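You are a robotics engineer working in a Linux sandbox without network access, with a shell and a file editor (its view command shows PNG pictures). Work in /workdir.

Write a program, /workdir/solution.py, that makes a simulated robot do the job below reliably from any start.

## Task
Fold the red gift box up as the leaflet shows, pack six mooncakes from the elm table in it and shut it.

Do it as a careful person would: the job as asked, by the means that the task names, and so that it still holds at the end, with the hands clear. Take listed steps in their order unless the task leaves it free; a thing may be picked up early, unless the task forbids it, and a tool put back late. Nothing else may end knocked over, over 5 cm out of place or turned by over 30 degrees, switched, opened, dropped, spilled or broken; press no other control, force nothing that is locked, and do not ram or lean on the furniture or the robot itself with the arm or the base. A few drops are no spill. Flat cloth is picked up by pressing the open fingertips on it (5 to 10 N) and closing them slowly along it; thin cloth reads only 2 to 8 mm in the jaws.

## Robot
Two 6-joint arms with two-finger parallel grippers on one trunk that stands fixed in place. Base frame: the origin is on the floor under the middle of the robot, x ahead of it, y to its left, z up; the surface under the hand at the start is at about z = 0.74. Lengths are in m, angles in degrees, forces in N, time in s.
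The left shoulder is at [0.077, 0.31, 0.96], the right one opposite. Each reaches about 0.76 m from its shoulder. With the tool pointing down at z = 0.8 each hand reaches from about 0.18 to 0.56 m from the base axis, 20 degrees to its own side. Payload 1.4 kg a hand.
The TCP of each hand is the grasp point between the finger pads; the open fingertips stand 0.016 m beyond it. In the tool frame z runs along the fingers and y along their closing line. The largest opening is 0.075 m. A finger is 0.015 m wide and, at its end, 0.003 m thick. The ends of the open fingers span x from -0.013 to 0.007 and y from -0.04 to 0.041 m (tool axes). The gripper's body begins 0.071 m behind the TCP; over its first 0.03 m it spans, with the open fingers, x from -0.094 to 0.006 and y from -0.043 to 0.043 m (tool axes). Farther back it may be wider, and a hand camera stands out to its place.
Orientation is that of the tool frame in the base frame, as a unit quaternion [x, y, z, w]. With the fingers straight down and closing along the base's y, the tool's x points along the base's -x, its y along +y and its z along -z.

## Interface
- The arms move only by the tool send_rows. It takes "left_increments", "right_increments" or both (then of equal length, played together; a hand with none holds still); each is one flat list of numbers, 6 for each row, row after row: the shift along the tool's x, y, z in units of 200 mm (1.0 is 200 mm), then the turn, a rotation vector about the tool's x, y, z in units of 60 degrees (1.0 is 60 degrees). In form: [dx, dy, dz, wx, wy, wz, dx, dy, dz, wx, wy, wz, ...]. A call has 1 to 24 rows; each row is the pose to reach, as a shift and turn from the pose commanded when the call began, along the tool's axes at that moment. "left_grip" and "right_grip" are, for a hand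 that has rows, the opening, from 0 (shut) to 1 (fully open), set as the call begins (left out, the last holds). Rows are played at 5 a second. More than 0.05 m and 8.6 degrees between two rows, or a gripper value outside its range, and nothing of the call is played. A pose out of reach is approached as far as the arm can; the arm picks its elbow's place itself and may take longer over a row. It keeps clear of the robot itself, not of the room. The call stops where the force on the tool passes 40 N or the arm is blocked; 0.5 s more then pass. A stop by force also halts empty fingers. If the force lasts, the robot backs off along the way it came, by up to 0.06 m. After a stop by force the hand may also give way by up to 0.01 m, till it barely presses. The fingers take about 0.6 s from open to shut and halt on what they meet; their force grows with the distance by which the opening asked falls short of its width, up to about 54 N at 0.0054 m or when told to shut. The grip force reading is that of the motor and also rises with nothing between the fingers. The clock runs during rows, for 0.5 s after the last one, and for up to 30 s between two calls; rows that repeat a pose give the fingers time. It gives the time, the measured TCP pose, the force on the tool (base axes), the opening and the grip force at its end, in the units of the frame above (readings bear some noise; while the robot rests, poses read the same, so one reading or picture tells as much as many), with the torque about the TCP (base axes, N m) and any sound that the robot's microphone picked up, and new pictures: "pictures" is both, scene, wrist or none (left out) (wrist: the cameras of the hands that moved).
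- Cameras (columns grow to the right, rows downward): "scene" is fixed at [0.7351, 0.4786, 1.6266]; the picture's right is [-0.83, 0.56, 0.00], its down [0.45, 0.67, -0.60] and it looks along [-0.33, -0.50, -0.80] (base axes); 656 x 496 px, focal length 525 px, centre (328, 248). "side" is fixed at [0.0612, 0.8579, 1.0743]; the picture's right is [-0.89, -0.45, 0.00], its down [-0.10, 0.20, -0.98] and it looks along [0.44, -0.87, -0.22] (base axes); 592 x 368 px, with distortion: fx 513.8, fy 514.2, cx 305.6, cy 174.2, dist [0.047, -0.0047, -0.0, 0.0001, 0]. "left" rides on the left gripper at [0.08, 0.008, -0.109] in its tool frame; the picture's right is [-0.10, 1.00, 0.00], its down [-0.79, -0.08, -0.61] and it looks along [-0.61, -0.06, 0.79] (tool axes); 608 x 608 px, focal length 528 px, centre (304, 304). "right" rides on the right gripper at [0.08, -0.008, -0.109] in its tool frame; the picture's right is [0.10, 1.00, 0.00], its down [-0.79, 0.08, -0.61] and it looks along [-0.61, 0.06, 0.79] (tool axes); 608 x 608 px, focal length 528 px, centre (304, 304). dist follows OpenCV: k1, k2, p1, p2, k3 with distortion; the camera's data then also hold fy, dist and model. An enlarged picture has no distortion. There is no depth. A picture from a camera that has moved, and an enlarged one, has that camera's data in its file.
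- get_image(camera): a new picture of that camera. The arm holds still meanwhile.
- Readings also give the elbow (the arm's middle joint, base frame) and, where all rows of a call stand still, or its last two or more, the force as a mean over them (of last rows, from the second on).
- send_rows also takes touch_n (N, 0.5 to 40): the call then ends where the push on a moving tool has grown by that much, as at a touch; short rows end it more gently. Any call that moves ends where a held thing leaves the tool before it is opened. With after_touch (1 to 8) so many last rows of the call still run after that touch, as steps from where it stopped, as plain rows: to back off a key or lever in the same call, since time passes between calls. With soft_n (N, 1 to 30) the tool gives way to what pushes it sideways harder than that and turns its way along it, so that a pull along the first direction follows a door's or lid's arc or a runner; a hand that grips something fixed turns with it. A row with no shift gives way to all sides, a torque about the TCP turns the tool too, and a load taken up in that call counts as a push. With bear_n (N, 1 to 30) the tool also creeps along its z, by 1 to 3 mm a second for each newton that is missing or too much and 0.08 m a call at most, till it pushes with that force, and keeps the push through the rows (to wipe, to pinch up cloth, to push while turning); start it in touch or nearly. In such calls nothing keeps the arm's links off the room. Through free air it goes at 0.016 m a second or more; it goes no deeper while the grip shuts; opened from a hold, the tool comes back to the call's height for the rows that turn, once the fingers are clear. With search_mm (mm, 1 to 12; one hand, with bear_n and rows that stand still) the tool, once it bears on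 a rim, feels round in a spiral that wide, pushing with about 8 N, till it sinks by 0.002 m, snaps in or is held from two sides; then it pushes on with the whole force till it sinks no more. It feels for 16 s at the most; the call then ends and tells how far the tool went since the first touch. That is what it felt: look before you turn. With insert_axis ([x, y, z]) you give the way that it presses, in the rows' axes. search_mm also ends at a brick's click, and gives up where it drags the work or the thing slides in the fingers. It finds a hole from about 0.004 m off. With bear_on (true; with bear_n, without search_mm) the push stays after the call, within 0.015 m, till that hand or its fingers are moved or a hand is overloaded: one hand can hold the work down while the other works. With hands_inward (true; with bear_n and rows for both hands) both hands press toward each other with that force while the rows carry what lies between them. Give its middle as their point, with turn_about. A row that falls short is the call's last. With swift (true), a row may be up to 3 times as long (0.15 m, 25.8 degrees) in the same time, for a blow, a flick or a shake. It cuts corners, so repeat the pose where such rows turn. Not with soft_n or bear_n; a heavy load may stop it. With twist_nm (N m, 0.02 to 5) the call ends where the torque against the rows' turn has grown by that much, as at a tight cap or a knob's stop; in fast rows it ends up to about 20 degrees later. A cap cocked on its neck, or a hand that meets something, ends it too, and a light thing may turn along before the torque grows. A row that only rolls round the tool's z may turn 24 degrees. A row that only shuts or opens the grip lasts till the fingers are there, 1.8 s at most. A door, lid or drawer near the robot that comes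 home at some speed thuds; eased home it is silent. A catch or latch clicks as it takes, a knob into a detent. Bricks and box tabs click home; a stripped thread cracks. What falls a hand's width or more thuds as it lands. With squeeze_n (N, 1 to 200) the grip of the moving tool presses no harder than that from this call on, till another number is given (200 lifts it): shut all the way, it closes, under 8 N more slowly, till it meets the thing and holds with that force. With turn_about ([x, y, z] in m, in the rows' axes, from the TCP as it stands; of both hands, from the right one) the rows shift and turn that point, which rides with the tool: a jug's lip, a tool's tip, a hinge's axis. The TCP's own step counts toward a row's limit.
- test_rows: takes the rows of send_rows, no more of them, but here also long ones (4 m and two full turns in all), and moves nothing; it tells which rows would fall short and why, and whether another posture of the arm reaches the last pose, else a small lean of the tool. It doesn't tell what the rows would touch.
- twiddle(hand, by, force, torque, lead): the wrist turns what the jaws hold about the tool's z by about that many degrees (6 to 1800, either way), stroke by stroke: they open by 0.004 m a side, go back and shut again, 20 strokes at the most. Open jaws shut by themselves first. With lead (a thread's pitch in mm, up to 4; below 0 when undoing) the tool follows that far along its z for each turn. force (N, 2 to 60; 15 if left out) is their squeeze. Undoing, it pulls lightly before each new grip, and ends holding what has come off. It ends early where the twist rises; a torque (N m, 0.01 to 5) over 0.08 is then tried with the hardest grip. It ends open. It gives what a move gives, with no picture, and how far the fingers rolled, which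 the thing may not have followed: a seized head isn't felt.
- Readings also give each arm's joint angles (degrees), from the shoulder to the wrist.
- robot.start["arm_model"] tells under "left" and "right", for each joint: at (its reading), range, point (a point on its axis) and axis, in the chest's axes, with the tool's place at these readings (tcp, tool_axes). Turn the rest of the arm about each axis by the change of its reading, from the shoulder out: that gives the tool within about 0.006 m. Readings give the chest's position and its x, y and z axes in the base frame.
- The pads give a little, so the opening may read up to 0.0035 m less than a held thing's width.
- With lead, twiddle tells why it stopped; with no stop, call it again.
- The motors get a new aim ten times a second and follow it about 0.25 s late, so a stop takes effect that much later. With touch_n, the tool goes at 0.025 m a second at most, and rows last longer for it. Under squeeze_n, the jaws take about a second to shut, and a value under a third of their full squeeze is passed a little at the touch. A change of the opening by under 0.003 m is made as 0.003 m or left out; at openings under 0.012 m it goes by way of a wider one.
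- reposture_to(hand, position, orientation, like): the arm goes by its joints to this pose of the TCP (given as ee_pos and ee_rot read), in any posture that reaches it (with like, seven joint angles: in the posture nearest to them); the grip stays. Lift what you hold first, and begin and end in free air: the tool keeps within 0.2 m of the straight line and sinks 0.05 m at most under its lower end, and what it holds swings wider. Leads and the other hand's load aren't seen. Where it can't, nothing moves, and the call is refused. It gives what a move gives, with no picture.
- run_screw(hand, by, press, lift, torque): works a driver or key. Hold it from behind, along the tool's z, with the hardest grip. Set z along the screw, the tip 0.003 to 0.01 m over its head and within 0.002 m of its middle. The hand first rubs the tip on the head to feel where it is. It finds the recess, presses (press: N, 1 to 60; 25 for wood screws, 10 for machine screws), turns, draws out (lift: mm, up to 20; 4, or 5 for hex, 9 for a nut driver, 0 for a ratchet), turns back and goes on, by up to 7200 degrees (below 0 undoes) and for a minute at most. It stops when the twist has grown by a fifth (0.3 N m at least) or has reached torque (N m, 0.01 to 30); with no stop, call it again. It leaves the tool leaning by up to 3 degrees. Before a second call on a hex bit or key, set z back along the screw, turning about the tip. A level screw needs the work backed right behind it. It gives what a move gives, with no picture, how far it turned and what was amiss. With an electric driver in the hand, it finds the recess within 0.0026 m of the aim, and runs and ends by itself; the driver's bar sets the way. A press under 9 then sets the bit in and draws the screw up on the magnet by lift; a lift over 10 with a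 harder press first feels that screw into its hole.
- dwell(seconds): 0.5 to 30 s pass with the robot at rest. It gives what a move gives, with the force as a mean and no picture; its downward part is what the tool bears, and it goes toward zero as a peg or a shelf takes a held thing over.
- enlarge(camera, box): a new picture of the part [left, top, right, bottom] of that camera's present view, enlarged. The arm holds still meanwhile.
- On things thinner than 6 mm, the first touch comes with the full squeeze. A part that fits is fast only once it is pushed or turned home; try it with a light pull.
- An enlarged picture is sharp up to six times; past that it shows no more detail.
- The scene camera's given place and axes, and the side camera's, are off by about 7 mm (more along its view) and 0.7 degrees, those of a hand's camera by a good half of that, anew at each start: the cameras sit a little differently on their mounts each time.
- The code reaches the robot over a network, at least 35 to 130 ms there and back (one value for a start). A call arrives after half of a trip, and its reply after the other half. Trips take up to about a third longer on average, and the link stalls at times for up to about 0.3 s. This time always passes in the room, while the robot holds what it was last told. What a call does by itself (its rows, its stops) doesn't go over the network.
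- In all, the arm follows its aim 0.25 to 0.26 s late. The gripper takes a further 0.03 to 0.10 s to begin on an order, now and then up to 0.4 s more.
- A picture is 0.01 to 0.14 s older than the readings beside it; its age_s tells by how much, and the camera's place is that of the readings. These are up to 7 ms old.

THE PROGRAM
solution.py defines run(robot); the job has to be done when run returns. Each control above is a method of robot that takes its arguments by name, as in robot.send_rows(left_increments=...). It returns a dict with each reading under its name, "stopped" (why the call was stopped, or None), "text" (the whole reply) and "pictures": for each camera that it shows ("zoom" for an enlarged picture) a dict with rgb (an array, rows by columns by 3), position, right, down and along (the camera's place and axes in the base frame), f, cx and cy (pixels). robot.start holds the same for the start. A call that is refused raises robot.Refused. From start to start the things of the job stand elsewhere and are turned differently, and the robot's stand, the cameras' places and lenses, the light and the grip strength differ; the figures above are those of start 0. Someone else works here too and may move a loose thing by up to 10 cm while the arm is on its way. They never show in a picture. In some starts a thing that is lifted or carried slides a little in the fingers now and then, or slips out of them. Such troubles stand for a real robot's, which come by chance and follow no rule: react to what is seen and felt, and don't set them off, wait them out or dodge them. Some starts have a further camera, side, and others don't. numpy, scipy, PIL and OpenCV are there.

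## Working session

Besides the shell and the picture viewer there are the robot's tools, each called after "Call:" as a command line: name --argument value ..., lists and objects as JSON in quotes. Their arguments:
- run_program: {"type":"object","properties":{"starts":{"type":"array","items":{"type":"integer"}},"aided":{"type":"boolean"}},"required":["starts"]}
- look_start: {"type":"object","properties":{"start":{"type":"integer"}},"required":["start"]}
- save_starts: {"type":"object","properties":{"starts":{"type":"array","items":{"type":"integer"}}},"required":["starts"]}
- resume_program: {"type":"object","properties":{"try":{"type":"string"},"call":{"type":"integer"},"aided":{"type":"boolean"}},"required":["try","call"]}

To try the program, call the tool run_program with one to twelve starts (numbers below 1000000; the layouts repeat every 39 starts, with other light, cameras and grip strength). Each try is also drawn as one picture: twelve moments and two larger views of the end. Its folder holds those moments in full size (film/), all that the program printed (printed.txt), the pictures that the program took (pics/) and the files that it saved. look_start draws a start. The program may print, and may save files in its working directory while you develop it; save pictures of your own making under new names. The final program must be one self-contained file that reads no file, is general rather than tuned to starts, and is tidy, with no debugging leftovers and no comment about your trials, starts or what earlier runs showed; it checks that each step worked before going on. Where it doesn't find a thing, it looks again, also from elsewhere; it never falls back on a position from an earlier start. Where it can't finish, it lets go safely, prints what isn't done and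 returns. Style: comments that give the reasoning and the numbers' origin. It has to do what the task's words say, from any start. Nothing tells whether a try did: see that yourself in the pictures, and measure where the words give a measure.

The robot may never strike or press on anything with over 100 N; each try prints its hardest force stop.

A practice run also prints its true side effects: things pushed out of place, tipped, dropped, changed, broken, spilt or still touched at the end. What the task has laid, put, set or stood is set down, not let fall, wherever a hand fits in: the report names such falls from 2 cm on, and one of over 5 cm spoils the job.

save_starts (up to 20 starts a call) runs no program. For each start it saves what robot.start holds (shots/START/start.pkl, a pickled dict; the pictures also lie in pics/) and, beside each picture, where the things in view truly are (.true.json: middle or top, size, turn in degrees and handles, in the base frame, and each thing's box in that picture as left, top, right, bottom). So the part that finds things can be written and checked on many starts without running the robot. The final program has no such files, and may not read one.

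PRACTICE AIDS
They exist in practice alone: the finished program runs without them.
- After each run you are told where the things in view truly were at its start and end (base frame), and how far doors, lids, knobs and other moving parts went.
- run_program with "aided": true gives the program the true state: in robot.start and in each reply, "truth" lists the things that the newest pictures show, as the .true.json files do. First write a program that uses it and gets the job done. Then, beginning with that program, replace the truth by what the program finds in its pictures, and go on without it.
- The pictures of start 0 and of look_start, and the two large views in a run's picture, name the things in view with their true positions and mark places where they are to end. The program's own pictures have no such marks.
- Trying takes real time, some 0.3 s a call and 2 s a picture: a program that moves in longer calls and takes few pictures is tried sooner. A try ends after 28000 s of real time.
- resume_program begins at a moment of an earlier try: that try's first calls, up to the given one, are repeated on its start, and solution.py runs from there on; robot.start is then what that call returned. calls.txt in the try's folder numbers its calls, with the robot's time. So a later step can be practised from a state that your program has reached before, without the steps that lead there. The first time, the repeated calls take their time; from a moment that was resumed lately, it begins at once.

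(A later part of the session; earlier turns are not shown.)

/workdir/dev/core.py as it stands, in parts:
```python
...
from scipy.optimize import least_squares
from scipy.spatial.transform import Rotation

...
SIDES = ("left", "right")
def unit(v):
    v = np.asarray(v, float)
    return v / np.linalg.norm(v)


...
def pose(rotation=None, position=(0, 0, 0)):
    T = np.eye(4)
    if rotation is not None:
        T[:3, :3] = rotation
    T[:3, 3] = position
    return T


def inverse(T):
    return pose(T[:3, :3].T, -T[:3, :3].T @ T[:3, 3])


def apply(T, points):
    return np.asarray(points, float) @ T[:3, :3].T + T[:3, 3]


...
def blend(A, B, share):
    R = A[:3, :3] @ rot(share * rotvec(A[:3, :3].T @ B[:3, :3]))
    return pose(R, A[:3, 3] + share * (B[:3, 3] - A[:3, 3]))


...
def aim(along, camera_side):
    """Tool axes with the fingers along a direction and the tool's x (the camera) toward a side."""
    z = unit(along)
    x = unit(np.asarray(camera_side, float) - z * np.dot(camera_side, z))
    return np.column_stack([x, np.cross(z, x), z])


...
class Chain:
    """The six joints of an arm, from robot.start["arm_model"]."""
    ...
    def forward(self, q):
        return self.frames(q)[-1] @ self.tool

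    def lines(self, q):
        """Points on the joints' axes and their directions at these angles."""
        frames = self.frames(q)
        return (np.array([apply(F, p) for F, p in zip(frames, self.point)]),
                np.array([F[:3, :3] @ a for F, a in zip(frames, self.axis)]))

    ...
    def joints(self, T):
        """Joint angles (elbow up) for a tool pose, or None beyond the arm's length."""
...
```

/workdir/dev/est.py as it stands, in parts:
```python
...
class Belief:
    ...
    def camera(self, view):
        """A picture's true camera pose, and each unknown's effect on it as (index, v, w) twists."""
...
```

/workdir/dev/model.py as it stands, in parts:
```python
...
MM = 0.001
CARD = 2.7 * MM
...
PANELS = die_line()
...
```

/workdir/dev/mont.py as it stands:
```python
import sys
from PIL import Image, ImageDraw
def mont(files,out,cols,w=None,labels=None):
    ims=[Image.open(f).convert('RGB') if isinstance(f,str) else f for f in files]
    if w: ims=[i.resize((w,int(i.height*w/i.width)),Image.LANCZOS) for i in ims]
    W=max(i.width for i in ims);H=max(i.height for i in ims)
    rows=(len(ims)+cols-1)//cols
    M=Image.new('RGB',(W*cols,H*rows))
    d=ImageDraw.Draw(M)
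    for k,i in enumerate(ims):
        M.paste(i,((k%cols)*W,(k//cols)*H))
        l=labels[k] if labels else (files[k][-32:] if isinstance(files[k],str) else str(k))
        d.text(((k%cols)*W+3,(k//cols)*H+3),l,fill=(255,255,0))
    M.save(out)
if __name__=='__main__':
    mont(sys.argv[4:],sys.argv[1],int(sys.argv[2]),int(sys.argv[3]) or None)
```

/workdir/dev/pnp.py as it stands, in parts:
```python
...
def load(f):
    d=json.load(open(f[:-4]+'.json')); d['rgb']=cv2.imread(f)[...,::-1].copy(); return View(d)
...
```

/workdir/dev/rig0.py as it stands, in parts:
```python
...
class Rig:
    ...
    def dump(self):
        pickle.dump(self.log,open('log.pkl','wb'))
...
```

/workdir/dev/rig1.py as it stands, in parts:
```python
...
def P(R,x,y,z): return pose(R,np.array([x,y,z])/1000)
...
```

Call:
run_program --starts '[32]'

```text
start 32: the program ran to its end; ended at 82 s after 903 calls; force stops 0; side effects: none; picture: runs/033_start32/film.png
truly, at the start (base frame, m): red gift box middle [0.422, 0.037, 0.741], turned -179.0 degrees; mooncake middle [0.487, -0.297, 0.753], turned -10.0 degrees; red gift box inside top [0.422, 0.035, 0.743], turned -179.0 degrees; mooncake middle [0.638, -0.2, 0.753], turned 44.0 degrees; mooncake middle [0.501, 0.286, 0.753], turned -73.0 degrees; mooncake middle [0.642, 0.145, 0.753], turned 20.0 degrees; mooncake middle [0.407, -0.313, 0.753], turned -39.0 degrees; mooncake middle [0.353, 0.274, 0.753], turned -104.0 degrees; red gift box right lid wing middle [0.317, -0.152, 0.741], turned to 0.0 degrees (shut 90.0, open 0.0); red gift box right back ear middle [0.306, -0.059, 0.741], turned to 0.0 degrees (shut 90.0, open 0.0); red gift box lid middle [0.425, -0.147, 0.741], turned to 0.0 degrees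 (shut 90.0, open 0.0); red gift box back wall middle [0.423, -0.058, 0.741], turned to -0.0 degrees (shut 90.0, open 0.0); red gift box right side middle [0.305, 0.035, 0.741], turned to 0.0 degrees (shut 90.0, open 0.0); red gift box lid flap middle [0.426, -0.233, 0.741], turned to 0.0 degrees (shut 90.0, open 0.0); green lead middle [0.393, 0.445, 0.742]; wide green plug middle [0.372, 0.559, 0.744], turned -107.0 degrees
truly, at the end (base frame, m): red gift box middle [0.422, 0.037, 0.741], turned -179.0 degrees; mooncake middle [0.487, -0.297, 0.753], turned -10.0 degrees; red gift box inside top [0.422, 0.035, 0.743], turned -179.0 degrees; mooncake middle [0.638, -0.2, 0.753], turned 44.0 degrees; mooncake middle [0.501, 0.286, 0.753], turned -73.0 degrees; mooncake middle [0.642, 0.145, 0.753], turned 20.0 degrees; mooncake middle [0.407, -0.313, 0.753], turned -39.0 degrees; mooncake middle [0.353, 0.274, 0.753], turned -104.0 degrees; red gift box lid flap middle [0.426, -0.233, 0.741], turned to 0.0 degrees (shut 90.0, open 0.0); red gift box right lid wing middle [0.317, -0.152, 0.741], turned to 0.0 degrees (shut 90.0, open 0.0); red gift box inner wall middle [0.42, 0.179, 0.741], turned to 0.0 degrees (shut 90.0, open 0.0); red gift box right front ear middle [0.304, 0.131, 0.741], turned to 0.0 degrees (shut 90.0, open 0.0); red gift box wall top middle [0.42, 0.155, 0.741], turned to -0.0 degrees (shut 90.0, open 0.0); red gift box lid middle [0.425, -0.147, 0.741], turned to 0.0 degrees (shut 90.0, open 0.0); red gift box front wall middle [0.42, 0.132, 0.741], turned to -0.0 degrees (shut 90.0, open 0.0); green lead middle [0.393, 0.445, 0.742]
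truly, parts that move: red gift box right lid wing turns from 90 (shut) to 0 (open) degrees: 0 at the start, 0 to 0 on the way, 0 at the end; red gift box right back ear turns from 90 (shut) to 0 (open) degrees: 0 at the start, 0 to 0 on the way, 0 at the end; red gift box lid turns from 90 (shut) to 0 (open) degrees: 0 at the start, 0 to 0 on the way, 0 at the end; red gift box back wall turns from 90 (shut) to 0 (open) degrees: -0 at the start, -0 to -0 on the way, -0 at the end; red gift box right side turns from 90 (shut) to 0 (open) degrees: 0 at the start, 0 to 0 on the way, 0 at the end; red gift box lid flap turns from 90 (shut) to 0 (open) degrees: 0 at the start, 0 to 0 on the way, 0 at the end; red gift box inner wall turns from 90 (shut) to 0 (open) degrees: 0 at the start, 0 to 0 on the way, 0 at the end; red gift box right front ear turns from 90 (shut) to 0 (open) degrees: 0 at the start, 0 to 0 on the way, 0 at the end
```

```bash
cd /workdir; python3 - <<'E'
import pickle,glob
out,cmd,model,chest=pickle.load(open(glob.glob('runs/033*/tests.pkl')[0],'rb'))
print(len(out))
for tg,t in out[:7]: print(list(tg),t[:900]); print()
E
```

```text
900
['left'] left hand would fall short: row 20, 21, 22, 23, 24 (row 20: the arm would meet the robot's body; short by 0.007 m and 1.0 degrees; no clear posture reaches the last pose from here; it does with the tool turned by [-7.0, 22.0, -18.0] degrees about the base axes)

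['left', 'right'] every row is in reach

['left', 'right'] left hand would fall short: row 23, 24 (row 23: the arm would meet the other arm; short by 0.006 m and 1.0 degrees; another posture of the arm reaches the last pose)
right hand would fall short: row 24 (row 24: the arm would meet the other arm; short by 0.012 m and 4.0 degrees; another posture of the arm reaches the last pose)

['right'] every row is in reach

['left', 'right'] every row is in reach

['left', 'right'] every row is in reach

['left'] left hand would fall short: row 18, 19, 20, 21, 22, 23, 24 (row 18: the arm would meet the robot's body; short by 0.01 m and 1.0 degrees; no clear posture reaches the last pose from here)
```

```bash
cd /workdir; cat > dev/fitcol.py <<'E'
import sys,pickle,glob,re; sys.path.insert(0,'dev')
from core import *
np.set_printoptions(precision=3,suppress=True,linewidth=200)
out,cmd,model,chest=pickle.load(open(glob.glob('runs/033*/tests.pkl')[0],'rb'))
ch={s:Chain(model[s],chest) for s in SIDES}
c=ch['left']; q=np.array([0,90,90,0,0,0.]); q=c.joints(pose(aim(-Z,-X),[.35,.3,.8])); print(q,c.range); p,a=c.lines(q); print(p,a,c.wrist_in_tool)
S=[]
for tg,t in out:
    m=re.findall(r'(\w+) hand would fall short: .*?\(row (\d+): (.*?);(?: short by ([\d.]+) m and ([\d.]+))?',t)
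    first=min([int(x[1]) for x in m],default=25); why=[x[2] for x in m if int(x[1])==first]
    conf=lambda k:{s:ch[s].joints(blend(cmd[s],tg[s],k/24) if s in tg else cmd[s]) for s in SIDES}
    S.append((why[0] if why else 'ok',conf(first-1),conf(min(first,24)),[x[0] for x in m if int(x[1])==first]))
import collections; print(collections.Counter(s[0] for s in S))
pickle.dump((S,model,chest),open('/tmp/S.pkl','wb'))
E
python3 dev/fitcol.py; python3 dev/mont.py view/a.png 2 800 shots/7/pics/*scene.png shots/32/pics/*scene.png
```

```text
[ -0.028  26.124 116.049  37.8    90.004  -0.034] [[-148.  173.]
 [ -88.  118.]
 [   2.  175.]
 [ -88.   88.]
 [   2.  178.]
 [-118.  118.]]
[[0.06  0.3   0.919]
 [0.08  0.3   0.96 ]
 [0.196 0.3   1.197]
 [0.394 0.3   1.04 ]
 [0.433 0.3   0.966]
 [0.394 0.3   0.931]] [[ 0.     0.    -1.   ]
 [-0.001  1.     0.   ]
 [-0.001  1.    -0.   ]
 [-0.001  1.    -0.   ]
 [ 1.     0.001  0.001]
 [-0.001  0.     1.   ]] [-0.044  0.    -0.166]
Counter({'ok': 498, 'the arm would meet the other arm': 207, "the arm would meet the robot's body": 195})
```

View /workdir/view/a.png

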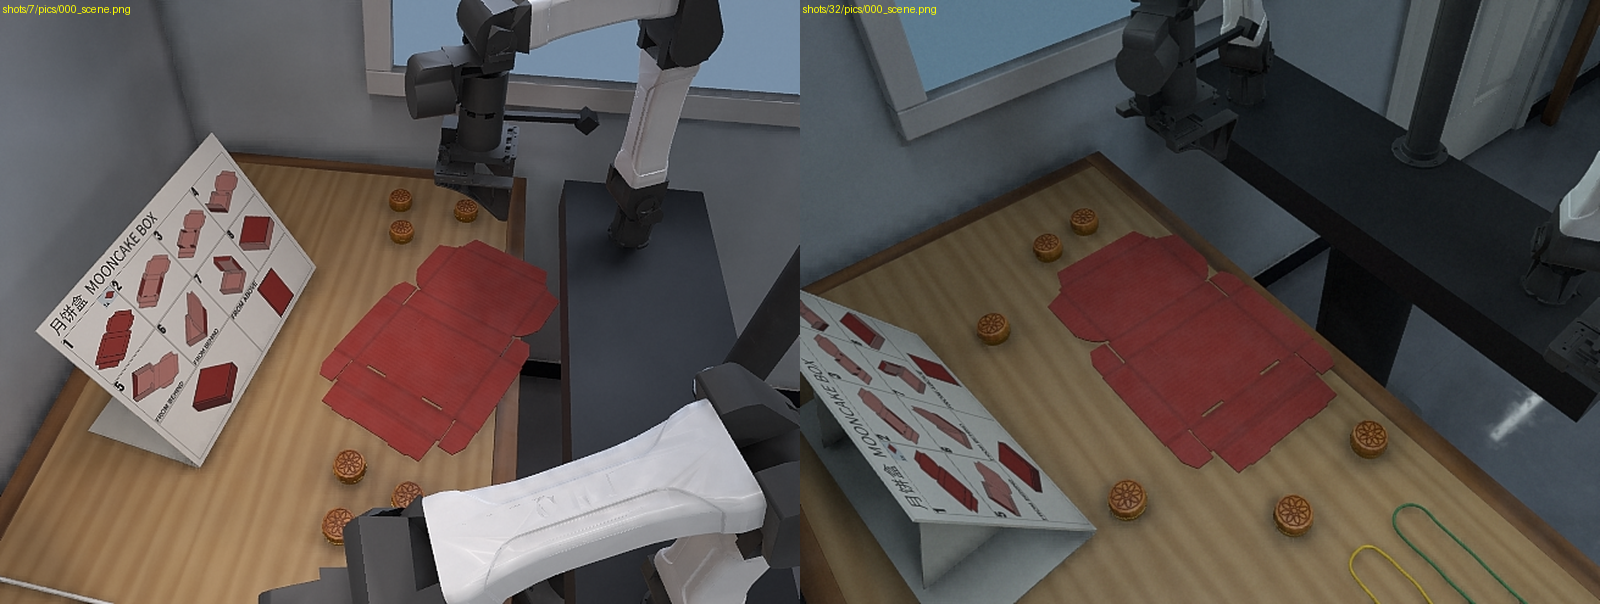

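```bash
cd /workdir; cat > dev/fitcol2.py <<'E'
import sys,pickle; sys.path.insert(0,'dev')
from core import *
np.set_printoptions(precision=1,suppress=True,linewidth=200)
S,model,chest=pickle.load(open('/tmp/S.pkl','rb'))
ch={s:Chain(model[s],chest) for s in SIDES}
tool=np.array([(0,40,6,10),(-14,46,-25,24),(-20,46,-60,26),(-65,42,-68,28),(-44,0,-115,34),(-44,0,-160,36),(30,0,-130,18),(90,0,-120,22)],float)
names=['tip','mid','base','heel','cyl','wrist','stalk','cam','m5','m5b','j4','f1','f2','f3','elbow','u1','u2']
def spheres(side,q):
    c=ch[side]; p,a=c.lines(q); T=c.forward(q); w=apply(T,c.wrist_in_tool)
    pts=[apply(T,tool[:,:3]/1000),apply(T,tool[:4,:3]*[1,-1,1]/1000),[w+.04*a[4],w+.07*a[4],p[3]],[p[3]+(p[2]-p[3])*u for u in(.2,.45,.7,1)],[p[2]+(p[1]-p[2])*u for u in(.33,.66)]]
    return np.vstack(pts)
idx=np.array(list(range(8))+list(range(4))+list(range(8,17)))
r0=np.array(list(tool[:,3])+[32,32,38,34,34,36,45,36,36])/1000
def prep(conf): return [spheres(s,conf[s]) for s in SIDES]
OKs=np.array([prep(s[1]) for s in S]); BAD=np.array([prep(s[2]) for s in S]); why=np.array([s[0][-5:] for s in S])
def arm(P,r): 
    d=np.linalg.norm(P[:,0,:,None]-P[:,1,None],axis=-1)-r[idx][:,None]-r[idx][None]; d=d.reshape(len(P),-1); return d.min(1),d.argmin(1)
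def body(P,r,b):
    p=P[:,:,:15]; dx=p[...,0]-b[0]; dz=np.maximum(b[1]-p[...,2],p[...,2]-b[2])
    d=np.hypot(np.maximum(dx,0),np.maximum(dz,0))+np.minimum(np.maximum(dx,dz),0)
    d2=np.hypot(p[...,0]-b[3],p[...,1])-b[4]
    d3=np.hypot(p[...,0]-.06,abs(p[...,1])-.3); d3=np.hypot(d3,np.maximum(p[...,2]-.96,0))-b[5]
    D=np.stack([d,d2,d3],-1)-r[idx][:15,None]
    own=np.linalg.norm(P[:,:,:15,None]-P[:,:,None,-2:],axis=-1).min(-1)-r[idx][:15]-b[6]
    D=np.concatenate([D,own[...,None]],-1).reshape(len(P),-1); return D.min(1),D.argmin(1)
b0=np.array([.12,.83,.89,0,.04,.05,.036])
A=why=='r arm'; Bd=why==' body'
def res(x):
    r,b=x[:17],x[17:]
    return np.concatenate([np.minimum(arm(OKs,r)[0],0),np.minimum(body(OKs,r,b)[0],0),np.maximum(arm(BAD[A],r)[0],0),np.maximum(body(BAD[Bd],r,b)[0],0),0.15*(x-np.r_[r0+.01,b0])])*1000
x=least_squares(res,np.r_[r0+.01,b0],loss='soft_l1',f_scale=3,x_scale=.01).x; r,b=x[:17],x[17:]
print(dict(zip(names,(r*1000).round().astype(int).tolist())),b*1000)
pc=[0,1,5,25,50,75,95,99,100]
print('arm ok ',np.percentile(arm(OKs,r)[0]*1000,pc)); print('arm bad',np.percentile(arm(BAD[A],r)[0]*1000,pc))
print('body ok ',np.percentile(body(OKs,r,b)[0]*1000,pc)); print('body bad',np.percentile(body(BAD[Bd],r,b)[0]*1000,pc))
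d,k=arm(BAD[A],r)
for i in np.argsort(-d)[:12]: print(round(d[i]*1000),names[idx[k[i]//21]],names[idx[k[i]%21]],end=' | ')
d,k=body(BAD[Bd],r,b); print()
for i in np.argsort(-d)[:12]: print(round(d[i]*1000),names[idx[k[i]//4%15]],k[i]%4,[s for s,m in zip(S,Bd) if m][i][2][SIDES[k[i]//60]].round())
E
python3 dev/fitcol2.py
```

```text
{'tip': 3, 'mid': 1, 'base': 12, 'heel': 12, 'cyl': 19, 'wrist': 61, 'stalk': -953, 'cam': 8, 'm5': -104, 'm5b': 22, 'j4': 39, 'f1': -8, 'f2': 9, 'f3': 55, 'elbow': 53, 'u1': 68, 'u2': 46} [168.4 770.6 864.  -54.  -61.5  65.2  37.2]
arm ok  [-80.8 -62.  -11.8  13.2  46.  229.1 415.2 479.7 512.2]
arm bad [-45.1 -39.7 -24.3  -9.    0.9  13.2  32.3  40.7  51.9]
body ok  [-37.3 -15.9  -0.9  13.5  69.7 133.2 194.6 217.  241.7]
body bad [-49.  -40.7 -17.9  -6.4  -2.    1.3   6.9  13.   14.7]
52 base wrist | 41 heel wrist | 41 heel wrist | 40 heel wrist | 36 heel wrist | 35 cam wrist | 34 heel wrist | 33 wrist wrist | 33 cam wrist | 33 tip wrist | 32 heel wrist | 32 m5b heel | 
15 cam 2 [ 16. -19. 148.  34. 101.  21.]
14 heel 0 [ 87.  45.  87.  83. 131. -48.]
13 cam 2 [ 17. -19. 140.  54.  78.  14.]
10 heel 0 [ 51.  29. 120.  30.  61. -88.]
9 cam 2 [ 20. -16. 143.  50.  81.  17.]
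8 heel 0 [ 65.  -2. 149.  -1. 110. -75.]
8 tip 2 [ -6. -13. 143.  68.  66. -82.]
7 mid 0 [ 69.   6. 132.  56. 125.  59.]
7 heel 0 [ 42.  42. 116.  68.  93. -66.]
7 base 2 [ 52. -30. 147.  64. 101. -77.]
7 base 0 [ 61.  -3. 147.   3.  98.  88.]
7 heel 0 [ 60.  30. 115.  53. 110. -49.]
```

```bash
cd /workdir; cat >> dev/fitcol2.py <<'E'
print('raw')
d,k=arm(BAD[A],r0); print(np.percentile(d*1000,pc)); d0,k0=arm(OKs,r0); print(np.percentile(d0*1000,pc))
import collections
D=collections.defaultdict(list)
for a,b_ in zip(d,k): D[tuple(sorted((names[idx[b_//21]],names[idx[b_%21]])))].append(round(a*1000))
for kk,v in sorted(D.items(),key=lambda kv:-len(kv[1]))[:25]: print(kk,sorted(v))
for i in np.argsort(d0)[:14]: print(round(d0[i]*1000),names[idx[k0[i]//21]],names[idx[k0[i]%21]],S[i][0][-8:],end=' | ')
E
python3 dev/fitcol2.py | sed -n '/raw/,$p'
```

```text
raw
[-45.4 -40.1 -34.3 -18.7  -7.1  15.2  43.   49.6  53.9]
[-53.1 -44.1 -34.7  -3.4  36.1 205.  388.8 460.7 502.5]
('heel', 'heel') [-40, -34, -33, -33, -32, -30, -29, -24, -18, -15, -15, -10, -7, -6, -5, -3, -2, -1, 1, 2, 5, 5, 10, 13, 15, 17, 20, 21, 28, 29, 30, 31, 37]
('base', 'heel') [-42, -36, -35, -34, -32, -30, -28, -26, -26, -25, -21, -10, -8, -8, -3, -1, 13, 13, 15, 15, 21, 28, 43]
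('m5b', 'wrist') [-19, -8, -8, -4, -3, 8, 10, 12, 19, 24, 27, 33, 34, 52]
('heel', 'wrist') [-15, -12, 4, 7, 15, 26, 27, 32, 42, 44, 44, 48, 49]
('heel', 'm5b') [-13, -11, -11, -10, -7, -6, -5, -5, -3, -1, -1, 5, 42]
('heel', 'mid') [-37, -31, -31, -28, -27, -21, -20, -18, -18, -4, 43, 54]
('cyl', 'heel') [-40, -36, -22, -20, -18, -15, -12, -10, -8, -8, 22]
('cam', 'wrist') [-31, -15, -14, -7, 17, 25, 30, 33, 39, 45]
('cam', 'm5b') [-27, -25, -25, -16, -15, -14, -9, -6]
('j4', 'm5b') [-9, -8, -1, 6, 8, 14, 41]
('cam', 'heel') [-31, -18, -12, -10, 14, 20, 24]
('cam', 'cyl') [-24, -24, -16, -8, 0, 29, 40]
('base', 'm5b') [-13, -12, -11, -6, 32]
('m5b', 'stalk') [-35, -23, -22, -13]
('cam', 'm5') [-33, -23, -22, -3]
('base', 'cyl') [-45, -13, -11]
('m5b', 'mid') [-16, -12, -8]
('base', 'cam') [-31, -19, -11]
('cam', 'mid') [-28, -12, 20]
('j4', 'j4') [19, 35]
('cyl', 'm5b') [12, 41]
('base', 'mid') [-38, 0]
('heel', 'm5') [13, 48]
('j4', 'm5') [11, 39]
('cam', 'j4') [-4, -3]
-53 j4 j4 ok | -50 m5 wrist ok | -48 j4 m5 ok | -48 j4 f1 ok | -47 heel base ther arm | -47 m5 m5b ok | -46 wrist heel ok | -46 heel heel ok | -46 heel wrist ok | -44 mid heel ok | -44 j4 wrist ok | -44 j4 j4 ok | -43 heel mid ok | -43 cyl mid ok | 
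```

```bash
cd /workdir; cat >> dev/fitcol2.py <<'E'
print('TXT')
import glob,re
out=pickle.load(open(glob.glob('runs/033*/tests.pkl')[0],'rb'))[0]
print(collections.Counter(t[:60] for (tg,t),s in zip(out,S) if s[0]=='ok').most_common(6))
for i in np.argsort(d0)[:4]: print(out[i][1][:300],{s:(T[:3,3]*1000,T[:3,2]*10) for s,T in out[i][0].items()},S[i][1])
print(collections.Counter(tuple(s[3]) for s in S if 'arm' in s[0][-4:]))
for side in (['left'],['right'],['left','right']):
    m=np.array([s[3]==side for s in S])[A]; print(side,np.percentile(d[m]*1000,pc))
E
python3 dev/fitcol2.py | sed -n '/TXT/,$p'
```

```text
-53 j4 j4 ok | -50 m5 wrist ok | -48 j4 m5 ok | -48 j4 f1 ok | -47 heel base ther arm | -47 m5 m5b ok | -46 wrist heel ok | -46 heel heel ok | -46 heel wrist ok | -44 mid heel ok | -44 j4 wrist ok | -44 j4 j4 ok | -43 heel mid ok | -43 cyl mid ok | TXT
[('every row is in reach', 498)]
every row is in reach {'left': (array([409.4,  43.5, 838.3]), array([ 6.8,  1.7, -7.1])), 'right': (array([379.4, -84.1, 842.3]), array([ 7.1, -4.4, -5.5]))} {'left': array([ 53.1,  36.7, 102.7,  19.7, 130.3, -32.8]), 'right': array([ 54.5,  38.3, 101.7,  34.2, 146.2,   9.2])}
every row is in reach {'left': (array([490.4,  66.9, 801. ]), array([ 6.6,  3. , -6.9])), 'right': (array([ 461.1, -124.9,  798.7]), array([ 1.7, -2.2, -9.6]))} {'left': array([ 41.1,  49.3,  85.4,  21.6, 131.2,   3.6]), 'right': array([ 33.8,  51. ,  76.7,  51.3, 106.1, -48.5])}
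every row is in reach {'left': (array([524.5, -69.8, 810.5]), array([ 7., -1., -7.])), 'right': (array([ 447.1, -111.1,  860.5]), array([ 3.6, -3.3, -8.7]))} {'left': array([ 49.8,  59.6,  71.4,  12. , 118.3, -73.1]), 'right': array([ 40.7,  41.9,  83. ,  51. , 119.1, -47.7])}
every row is in reach {'left': (array([420.7,  59.9, 877.5]), array([ 4. ,  6.5, -6.4])), 'right': (array([494.6, -56.7, 838.4]), array([ 2.8, -1.4, -9.5]))} {'left': array([ 46.4,  49.9,  63.3,  83.8, 137.8, 110.7]), 'right': array([ 38.8,  54.8,  60.3,  56.9, 106.3, -58.3])}
Counter({('left',): 78, ('left', 'right'): 76, ('right',): 53})
['left'] [-42.  -35.5 -31.1 -14.4  -5.5  13.4  43.4  50.1  51.9]
['right'] [-37.6 -37.  -32.5 -24.3  -5.2  21.9  43.5  48.6  49.3]
['left', 'right'] [-45.4 -41.4 -37.3 -22.8 -11.6  13.9  40.7  49.4  53.9]
```

```bash
cd /workdir; cat > dev/fitcol3.py <<'E'
import sys,pickle,glob,re; sys.path.insert(0,'dev')
from core import *
np.set_printoptions(precision=0,suppress=True,linewidth=200)
exec(open('dev/fitcol2.py').read().split('def prep')[0].split('S,model')[0]); exec('S,model'+open('dev/fitcol2.py').read().split('def prep')[0].split('S,model',1)[1])
out,cmd,_,_=pickle.load(open(glob.glob('runs/033*/tests.pkl')[0],'rb'))
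R=r0[idx]
def dist(a,b): return (np.linalg.norm(a[:,None]-b[None],axis=-1)-R[:,None]-R[None]).min()*1000
rows=[]
for tg,t in out:
    if len(tg)<2: continue
    m={x[0]:(x[1],x[2]) for x in re.findall(r'(\w+) hand would fall short: row ([\d, ]+) \(row \d+: (.*?);',t)}
    if any('body' in v[1] for v in m.values()): continue
    sp={s:[spheres(s,ch[s].joints(blend(cmd[s],tg[s],k/24))) for k in range(25)] for s in SIDES}
    rows.append((m,sp))
for s,o in (SIDES,SIDES[::-1]):
  for name,f in (('same',lambda k:k),('-1',lambda k:k-1),('-3',lambda k:k-3),('end',lambda k:24),('start',lambda k:0)):
    d=[dist(sp[s][k],sp[o][f(k)]) for m,sp in rows if s in m for k in [int(m[s][0].split(',')[0])]]
    print(s,name,np.percentile(d,[5,25,50,75,95]))
for m,sp in rows[:60]:
    d=[dist(sp['left'][k],sp['right'][k]) for k in range(14,25)]
    if min(d)<30: print(np.array(d),{k[0]:v[0] for k,v in m.items()})
E
python3 dev/fitcol3.py
```

```text
left same [-34.6 -20.6  -9.7  13.1  40.5]
left -1 [-34.4 -15.   -4.   20.9  47.6]
left -3 [-24.3  -4.6  11.8  35.7  68.1]
left end [-46.3 -36.8 -24.4 -10.6  18.7]
left start [ 77.7 136.3 182.9 227.2 280.8]
right same [-36.7 -24.9  -8.9  13.9  40.4]
right -1 [-34.9 -18.7  -3.4  20.4  48. ]
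right -3 [-26.8  -3.9  15.8  34.4  62.5]
right end [-45.7 -35.3 -24.4 -15.5  14. ]
right start [114.5 160.6 195.6 239.  287.2]
[151.8 137.5 117.7  96.7  77.3  60.1  43.5  26.9   8.8  -3.1  -4.9] {}
[109.7  93.5  78.6  65.5  51.9  40.2  30.7  12.1  -4.2 -15.4 -23.3] {'l': '23, 24', 'r': '24'}
[132.8 114.4  96.1  78.1  59.9  41.8  24.1   7.3  -8.6 -23.5 -33.5] {}
[153.9 138.7 124.4 111.   98.8  87.3  67.7  49.   31.3  15.1   1.5] {}
[150.7 135.5 120.9 106.7  93.   79.7  66.8  54.4  42.5  31.   20.1] {}
[ 49.   31.9  17.4   6.7  -1.8 -18.1 -34.3 -33.6 -33.7 -34.5 -20. ] {'l': '16, 17, 18, 19, 20, 21, 22, 24'}
[ 70.2  50.5  32.   14.8  -1.2 -15.7 -28.  -36.8 -39.4 -36.8 -42.3] {'l': '17', 'r': '17'}
[178.4 161.7 145.1 128.6 112.2  96.   80.   64.3  48.9  34.1  17. ] {}
[ 74.1  58.3  43.9  30.8  19.3   8.4 -11.  -29.1 -32.1 -37.2 -34.7] {'l': '18', 'r': '17, 18'}
[103.   82.6  62.6  43.4  25.1   8.6  -4.6 -11.4 -14.1 -30.  -45.4] {'l': '24', 'r': '24'}
[ 67.5  47.   28.4  12.1  -1.   -9.7 -18.3 -25.6 -26.9 -22.8 -15.9] {'l': '19, 20, 21, 22, 23, 24'}
[ 82.6  62.8  44.9  30.3  20.7  15.9  -2.4 -22.1 -27.5 -12.5  -5.6] {'l': '18, 19, 20', 'r': '19, 20'}
[156.9 138.4 119.3  99.6  80.2  60.9  41.9  23.5   6.5  -4.3 -17.2] {}
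[173.1 155.2 137.5 120.1 102.8  85.9  69.2  53.1  37.8  23.7  12. ] {}
[ 96.9  79.   62.8  49.1  38.5  32.1  21.2   4.8 -10.4 -17.2 -20.4] {}
[157.6 139.8 122.3 105.   88.1  71.7  56.   41.4  28.3  17.7  10.7] {}
[176.4 156.3 133.8 111.7  91.   72.5  57.1  46.4  39.9  31.6  11.3] {}
[ 88.8  77.3  64.4  47.   31.9  19.6  10.7   5.8  -4.4 -16.2 -21.1] {}
[147.3 129.1 111.2  93.8  77.   60.   42.   25.2  11.   -6.5 -23.1] {}
[ 55.   34.3  10.5 -10.8 -27.1 -40.7 -44.3 -46.2 -37.6 -39.1 -38.4] {'l': '15, 16', 'r': '15, 16'}
[135.1 118.9 103.5  88.7  74.8  61.8  49.9  39.5  30.9  24.6  21.1] {}
[ 50.9  31.   13.6  -0.7 -11.3 -19.9 -26.3 -29.  -37.7 -43.3 -50.8] {'l': '16, 17', 'r': '17'}
[135.1 120.8 107.7  95.8  85.3  70.1  54.5  40.7  29.2  20.7  12. ] {}
[168.2 151.9 136.3 121.4 107.2  93.2  78.8  65.1  52.1  39.8  28.3] {}
[157.1 141.5 126.3 111.5  97.1  83.2  69.7  56.8  44.7  32.6  20.3] {}
[ 83.7  60.7  40.3  23.2  10.7   2.6  -9.  -15.8 -14.   -5.3 -17.5] {}
[149.5 131.1 112.7  94.5  75.2  55.9  36.9  18.4   1.3 -11.5 -26.4] {}
[133.1 119.2 106.5  95.1  74.8  54.1  34.1  15.2  -1.8 -15.1 -20.8] {'l': '22, 23, 24', 'r': '23, 24'}
[101.7  77.7  54.4  32.   11.6  -5.  -15.3 -35.2 -45.9 -52.3 -43.7] {}
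[168.5 151.3 134.2 117.2 100.3  83.6  67.3  51.3  35.8  21.4   8.7] {}
[ 97.8  82.6  68.3  55.2  43.1  32.2  19.5   6.   -5.7 -15.  -20.6] {'r': '23, 24'}
[139.6 124.3 109.5  95.3  81.8  68.9  56.8  43.5  25.7   9.2  -5. ] {}
[135.7 116.9  99.4  83.2  68.8  54.   41.8  32.7  21.3  15.1   0.2] {'l': '21, 22, 23', 'r': '22, 23'}
[111.1  90.8  70.8  51.2  32.2  14.   -2.6 -15.8 -21.1 -19.  -35.6] {'l': '22, 23', 'r': '22'}
[ 88.2  73.4  59.   44.   30.9  18.   -2.2 -16.5 -19.4 -15.4 -31.8] {'l': '18', 'r': '17, 18'}
[125.2 106.   87.3  69.2  52.   36.1  22.4  11.9   6.5   4.3  -3.2] {}
[ 75.2  52.6  32.1  11.1  -9.9 -28.6 -41.5 -43.7 -37.4 -38.  -19.5] {'l': '16, 17, 18', 'r': '16, 17'}
[129.7 112.7  91.9  70.9  50.5  30.7  11.6  -6.3 -22.6 -35.5 -50.2] {}
[ 84.3  64.8  47.2  32.4  21.9   2.3 -17.9 -33.7 -39.9 -52.  -46.6] {}
[ 97.9  76.2  54.8  33.8  13.6  -5.1 -19.8 -35.6 -34.  -32.1 -26.6] {}
[ 24.6  -1.1 -21.6 -42.  -50.8 -67.2 -53.7 -42.3 -35.7 -29.6 -29.8] {'l': '16, 17', 'r': '15, 16'}
[145.2 127.4 111.5  97.8  85.7  61.4  38.6  18.5   3.7  -1.2   5.9] {}
[ 70.4  48.1  26.7   6.9  -9.5 -18.2 -34.  -32.5 -40.2 -34.6 -32.1] {}
[122.4 103.3  84.8  66.8  49.3  32.3  16.1  -4.1 -19.9 -22.3 -32.6] {'l': '19', 'r': '18, 19'}
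[ 27.6   4.7 -17.5 -38.1 -45.9 -35.2 -47.1 -50.  -34.4 -28.3 -28.9] {'l': '15, 16', 'r': '15'}
[129.2 115.5 103.1  88.   72.2  57.4  43.6  31.   19.9  10.7   3.8] {'r': '24'}
[ 63.4  41.6  25.   15.8  15.8  23.9  28.   13.9   3.3  -2.3 -14.5] {'l': '16, 17, 21, 22', 'r': '17, 20, 21'}
[141.4 125.2 109.6  93.6  77.2  61.4  46.7  33.4  22.3  14.5   9.4] {}
[103.9  91.9  80.9  70.9  60.2  42.3  25.9  11.2  -1.5 -11.5 -18.1] {'l': '19', 'r': '19'}
[180.8 166.6 155.3 142.7 121.6 102.5  85.8  66.9  48.9  32.   17.1] {}
```

```bash
cd /workdir; cat > dev/shape.py <<'E'


# ---------------------------------------------------------------------------------------------
# The robot's shape as balls (x, y, z, radius), for choosing poses that touch nothing.

TIP = pose(None, [0, 0, 16 * MM])     # the fingertips' middle in the tool frame
JAWS = 0.075
STIFFNESS = np.array([80, 80, 80, 10, 10, 10.0])     # N m per rad: torque over command minus reading


def finger_balls():
    """One finger in the tip frame, its inner face at y = 0: a wedge that widens away from the camera."""
    balls = []
    for back in (2, 7, 13, 20, 28, 37, 47, 58, 70):
        radius = np.interp(back, [0, 26, 70], [1.5, 3.8, 11])
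        heel = np.interp(back, [0, 46, 61, 70], [-6, -40, -55, -88]) + radius
        count = 2 + int((6 - radius - heel) / (radius + 5))
        balls += [(x, radius, -back, radius) for x in np.linspace(6 - radius, heel, count)]
    return np.array(balls) * MM


FINGER = finger_balls()
PALM = MM * np.array([(x, y, -96, 15) for x in (-80, -56, -32, -8) for y in (-30, -10, 10, 30)]
                     + [(-44, 0, z, 32) for z in (-125, -150, -180)]
                     + [(10, 0, -160, 12), (36, 0, -152, 12), (62, 0, -144, 12), (90, 0, -136, 22)])


def hand_balls(T, width):
    fingers = FINGER + [0, width / 2, 0, 0]
    balls = np.vstack([fingers, fingers * [1, -1, 1, 1], PALM])
    return np.column_stack([apply(T, balls[:, :3]), balls[:, 3]])


def arm_balls(chain, q):
    p, a = chain.lines(q)
    wrist = apply(chain.forward(q), chain.wrist_in_tool)
    return np.array([(*(wrist + d * a[4]), 0.032) for d in (0.035, 0.068)]
                    + [(*((wrist + 0.05 * a[4] + p[3]) / 2), 0.034)]
                    + [(*(p[3] + (p[2] - p[3]) * u), 0.04) for u in (0, 0.2, 0.4, 0.6, 0.8, 1)]
                    + [(*(p[2] + (p[1] - p[2]) * u), 0.04) for u in (0.25, 0.5, 0.75)])


def between(a, b):
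    return (cdist(a[:, :3], b[:, :3]) - a[:, 3:] - b[:, 3]).min()


def from_trunk(balls):
    """Room left to the beam and the arms' feet, as wide as the robot's own check takes them."""
    x, y, z, r = balls.T
    beam = np.hypot(np.maximum(x - 0.162, 0), np.maximum(np.maximum(0.775 - z, z - 0.858), 0))
    feet = np.sqrt((x - 0.06) ** 2 + (abs(y) - 0.3) ** 2 + np.maximum(z - 0.96, 0) ** 2) - 0.07
    return (np.minimum(beam, feet) - r).min()


def panel_sides():
    out = {}
    for name, (*_, outline) in PANELS.items():
        normals = np.array([unit([b[1] - a[1], a[0] - b[0]]) for a, b in zip(outline, np.roll(outline, -1, 0))])
        out[name] = normals, (normals * outline).sum(1)
    return out


PANEL_SIDES = panel_sides()


def from_panel(name, motion, balls):
    local = apply(inverse(motion), balls[:, :3])
    normals, offsets = PANEL_SIDES[name]
    beside = np.maximum((local[:, :2] @ normals.T - offsets).max(1), 0)
    return np.hypot(beside, np.maximum(abs(local[:, 2] - CARD / 2) - CARD / 2, 0)) - balls[:, 3]
E
sed -i 's/^from scipy.spatial.transform import Rotation/from scipy.spatial.distance import cdist\nfrom scipy.spatial.transform import Rotation/' dev/core.py
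cat > /tmp/a.py <<'E'
import pickle,time
exec(''.join(open('dev/%s.py'%f).read() for f in('core','model','shape')))
np.set_printoptions(precision=0,suppress=True,linewidth=200)
S,model,chest=pickle.load(open('/tmp/S.pkl','rb')); ch={s:Chain(model[s],chest) for s in SIDES}
print(len(FINGER),len(PALM),{n:np.sign(cv2.contourArea((o*1000).astype(np.float32),True)) for n,(*_,o) in PANELS.items()})
def bl(s,q): return np.vstack([hand_balls(ch[s].forward(q)@TIP,.075),arm_balls(ch[s],q)])
pc=[0,1,5,25,50,75,95,99,100]
t=time.time()
print(np.percentile([min(from_trunk(bl(s,x[2][s])[:-8]) for s in SIDES)*1000 for x in S if 'body' in x[0]],pc))
print(np.percentile([min(from_trunk(bl(s,x[1][s])[:-8]) for s in SIDES)*1000 for x in S if 'body' in x[0]],pc))
print(np.percentile([between(*[bl(s,x[2][s]) for s in SIDES])*1000 for x in S if 'other' in x[0]],pc),time.time()-t)
T=ch['left'].forward(S[0][1]['left']); t=time.time()
for i in range(100): q=ch['left'].joints(T)
print((time.time()-t)*10,'ms'); t=time.time()
for i in range(100): bl('left',q)
print((time.time()-t)*10,'ms')
E
python3 /tmp/a.py
```

```text
36 23 {'floor': np.float64(1.0), 'front': np.float64(1.0), 'rim': np.float64(1.0), 'inner': np.float64(1.0), 'back': np.float64(1.0), 'lid': np.float64(1.0), 'flap': np.float64(1.0), ('side', 1): np.float64(1.0), ('side', -1): np.float64(1.0), ('front ear', 1): np.float64(1.0), ('front ear', -1): np.float64(1.0), ('back ear', 1): np.float64(1.0), ('back ear', -1): np.float64(1.0), ('wing', 1): np.float64(1.0), ('wing', -1): np.float64(1.0)}
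[-47. -35. -22.  -7.  -3.  -1.   2.   5.   8.]
[-40. -32. -14.  -0.   3.   7.  12.  16.  19.]
[-38. -36. -26. -13.  -2.  20.  46.  55.  61.] 0.651353120803833
0.5266356468200684 ms
0.4670119285583496 ms
```

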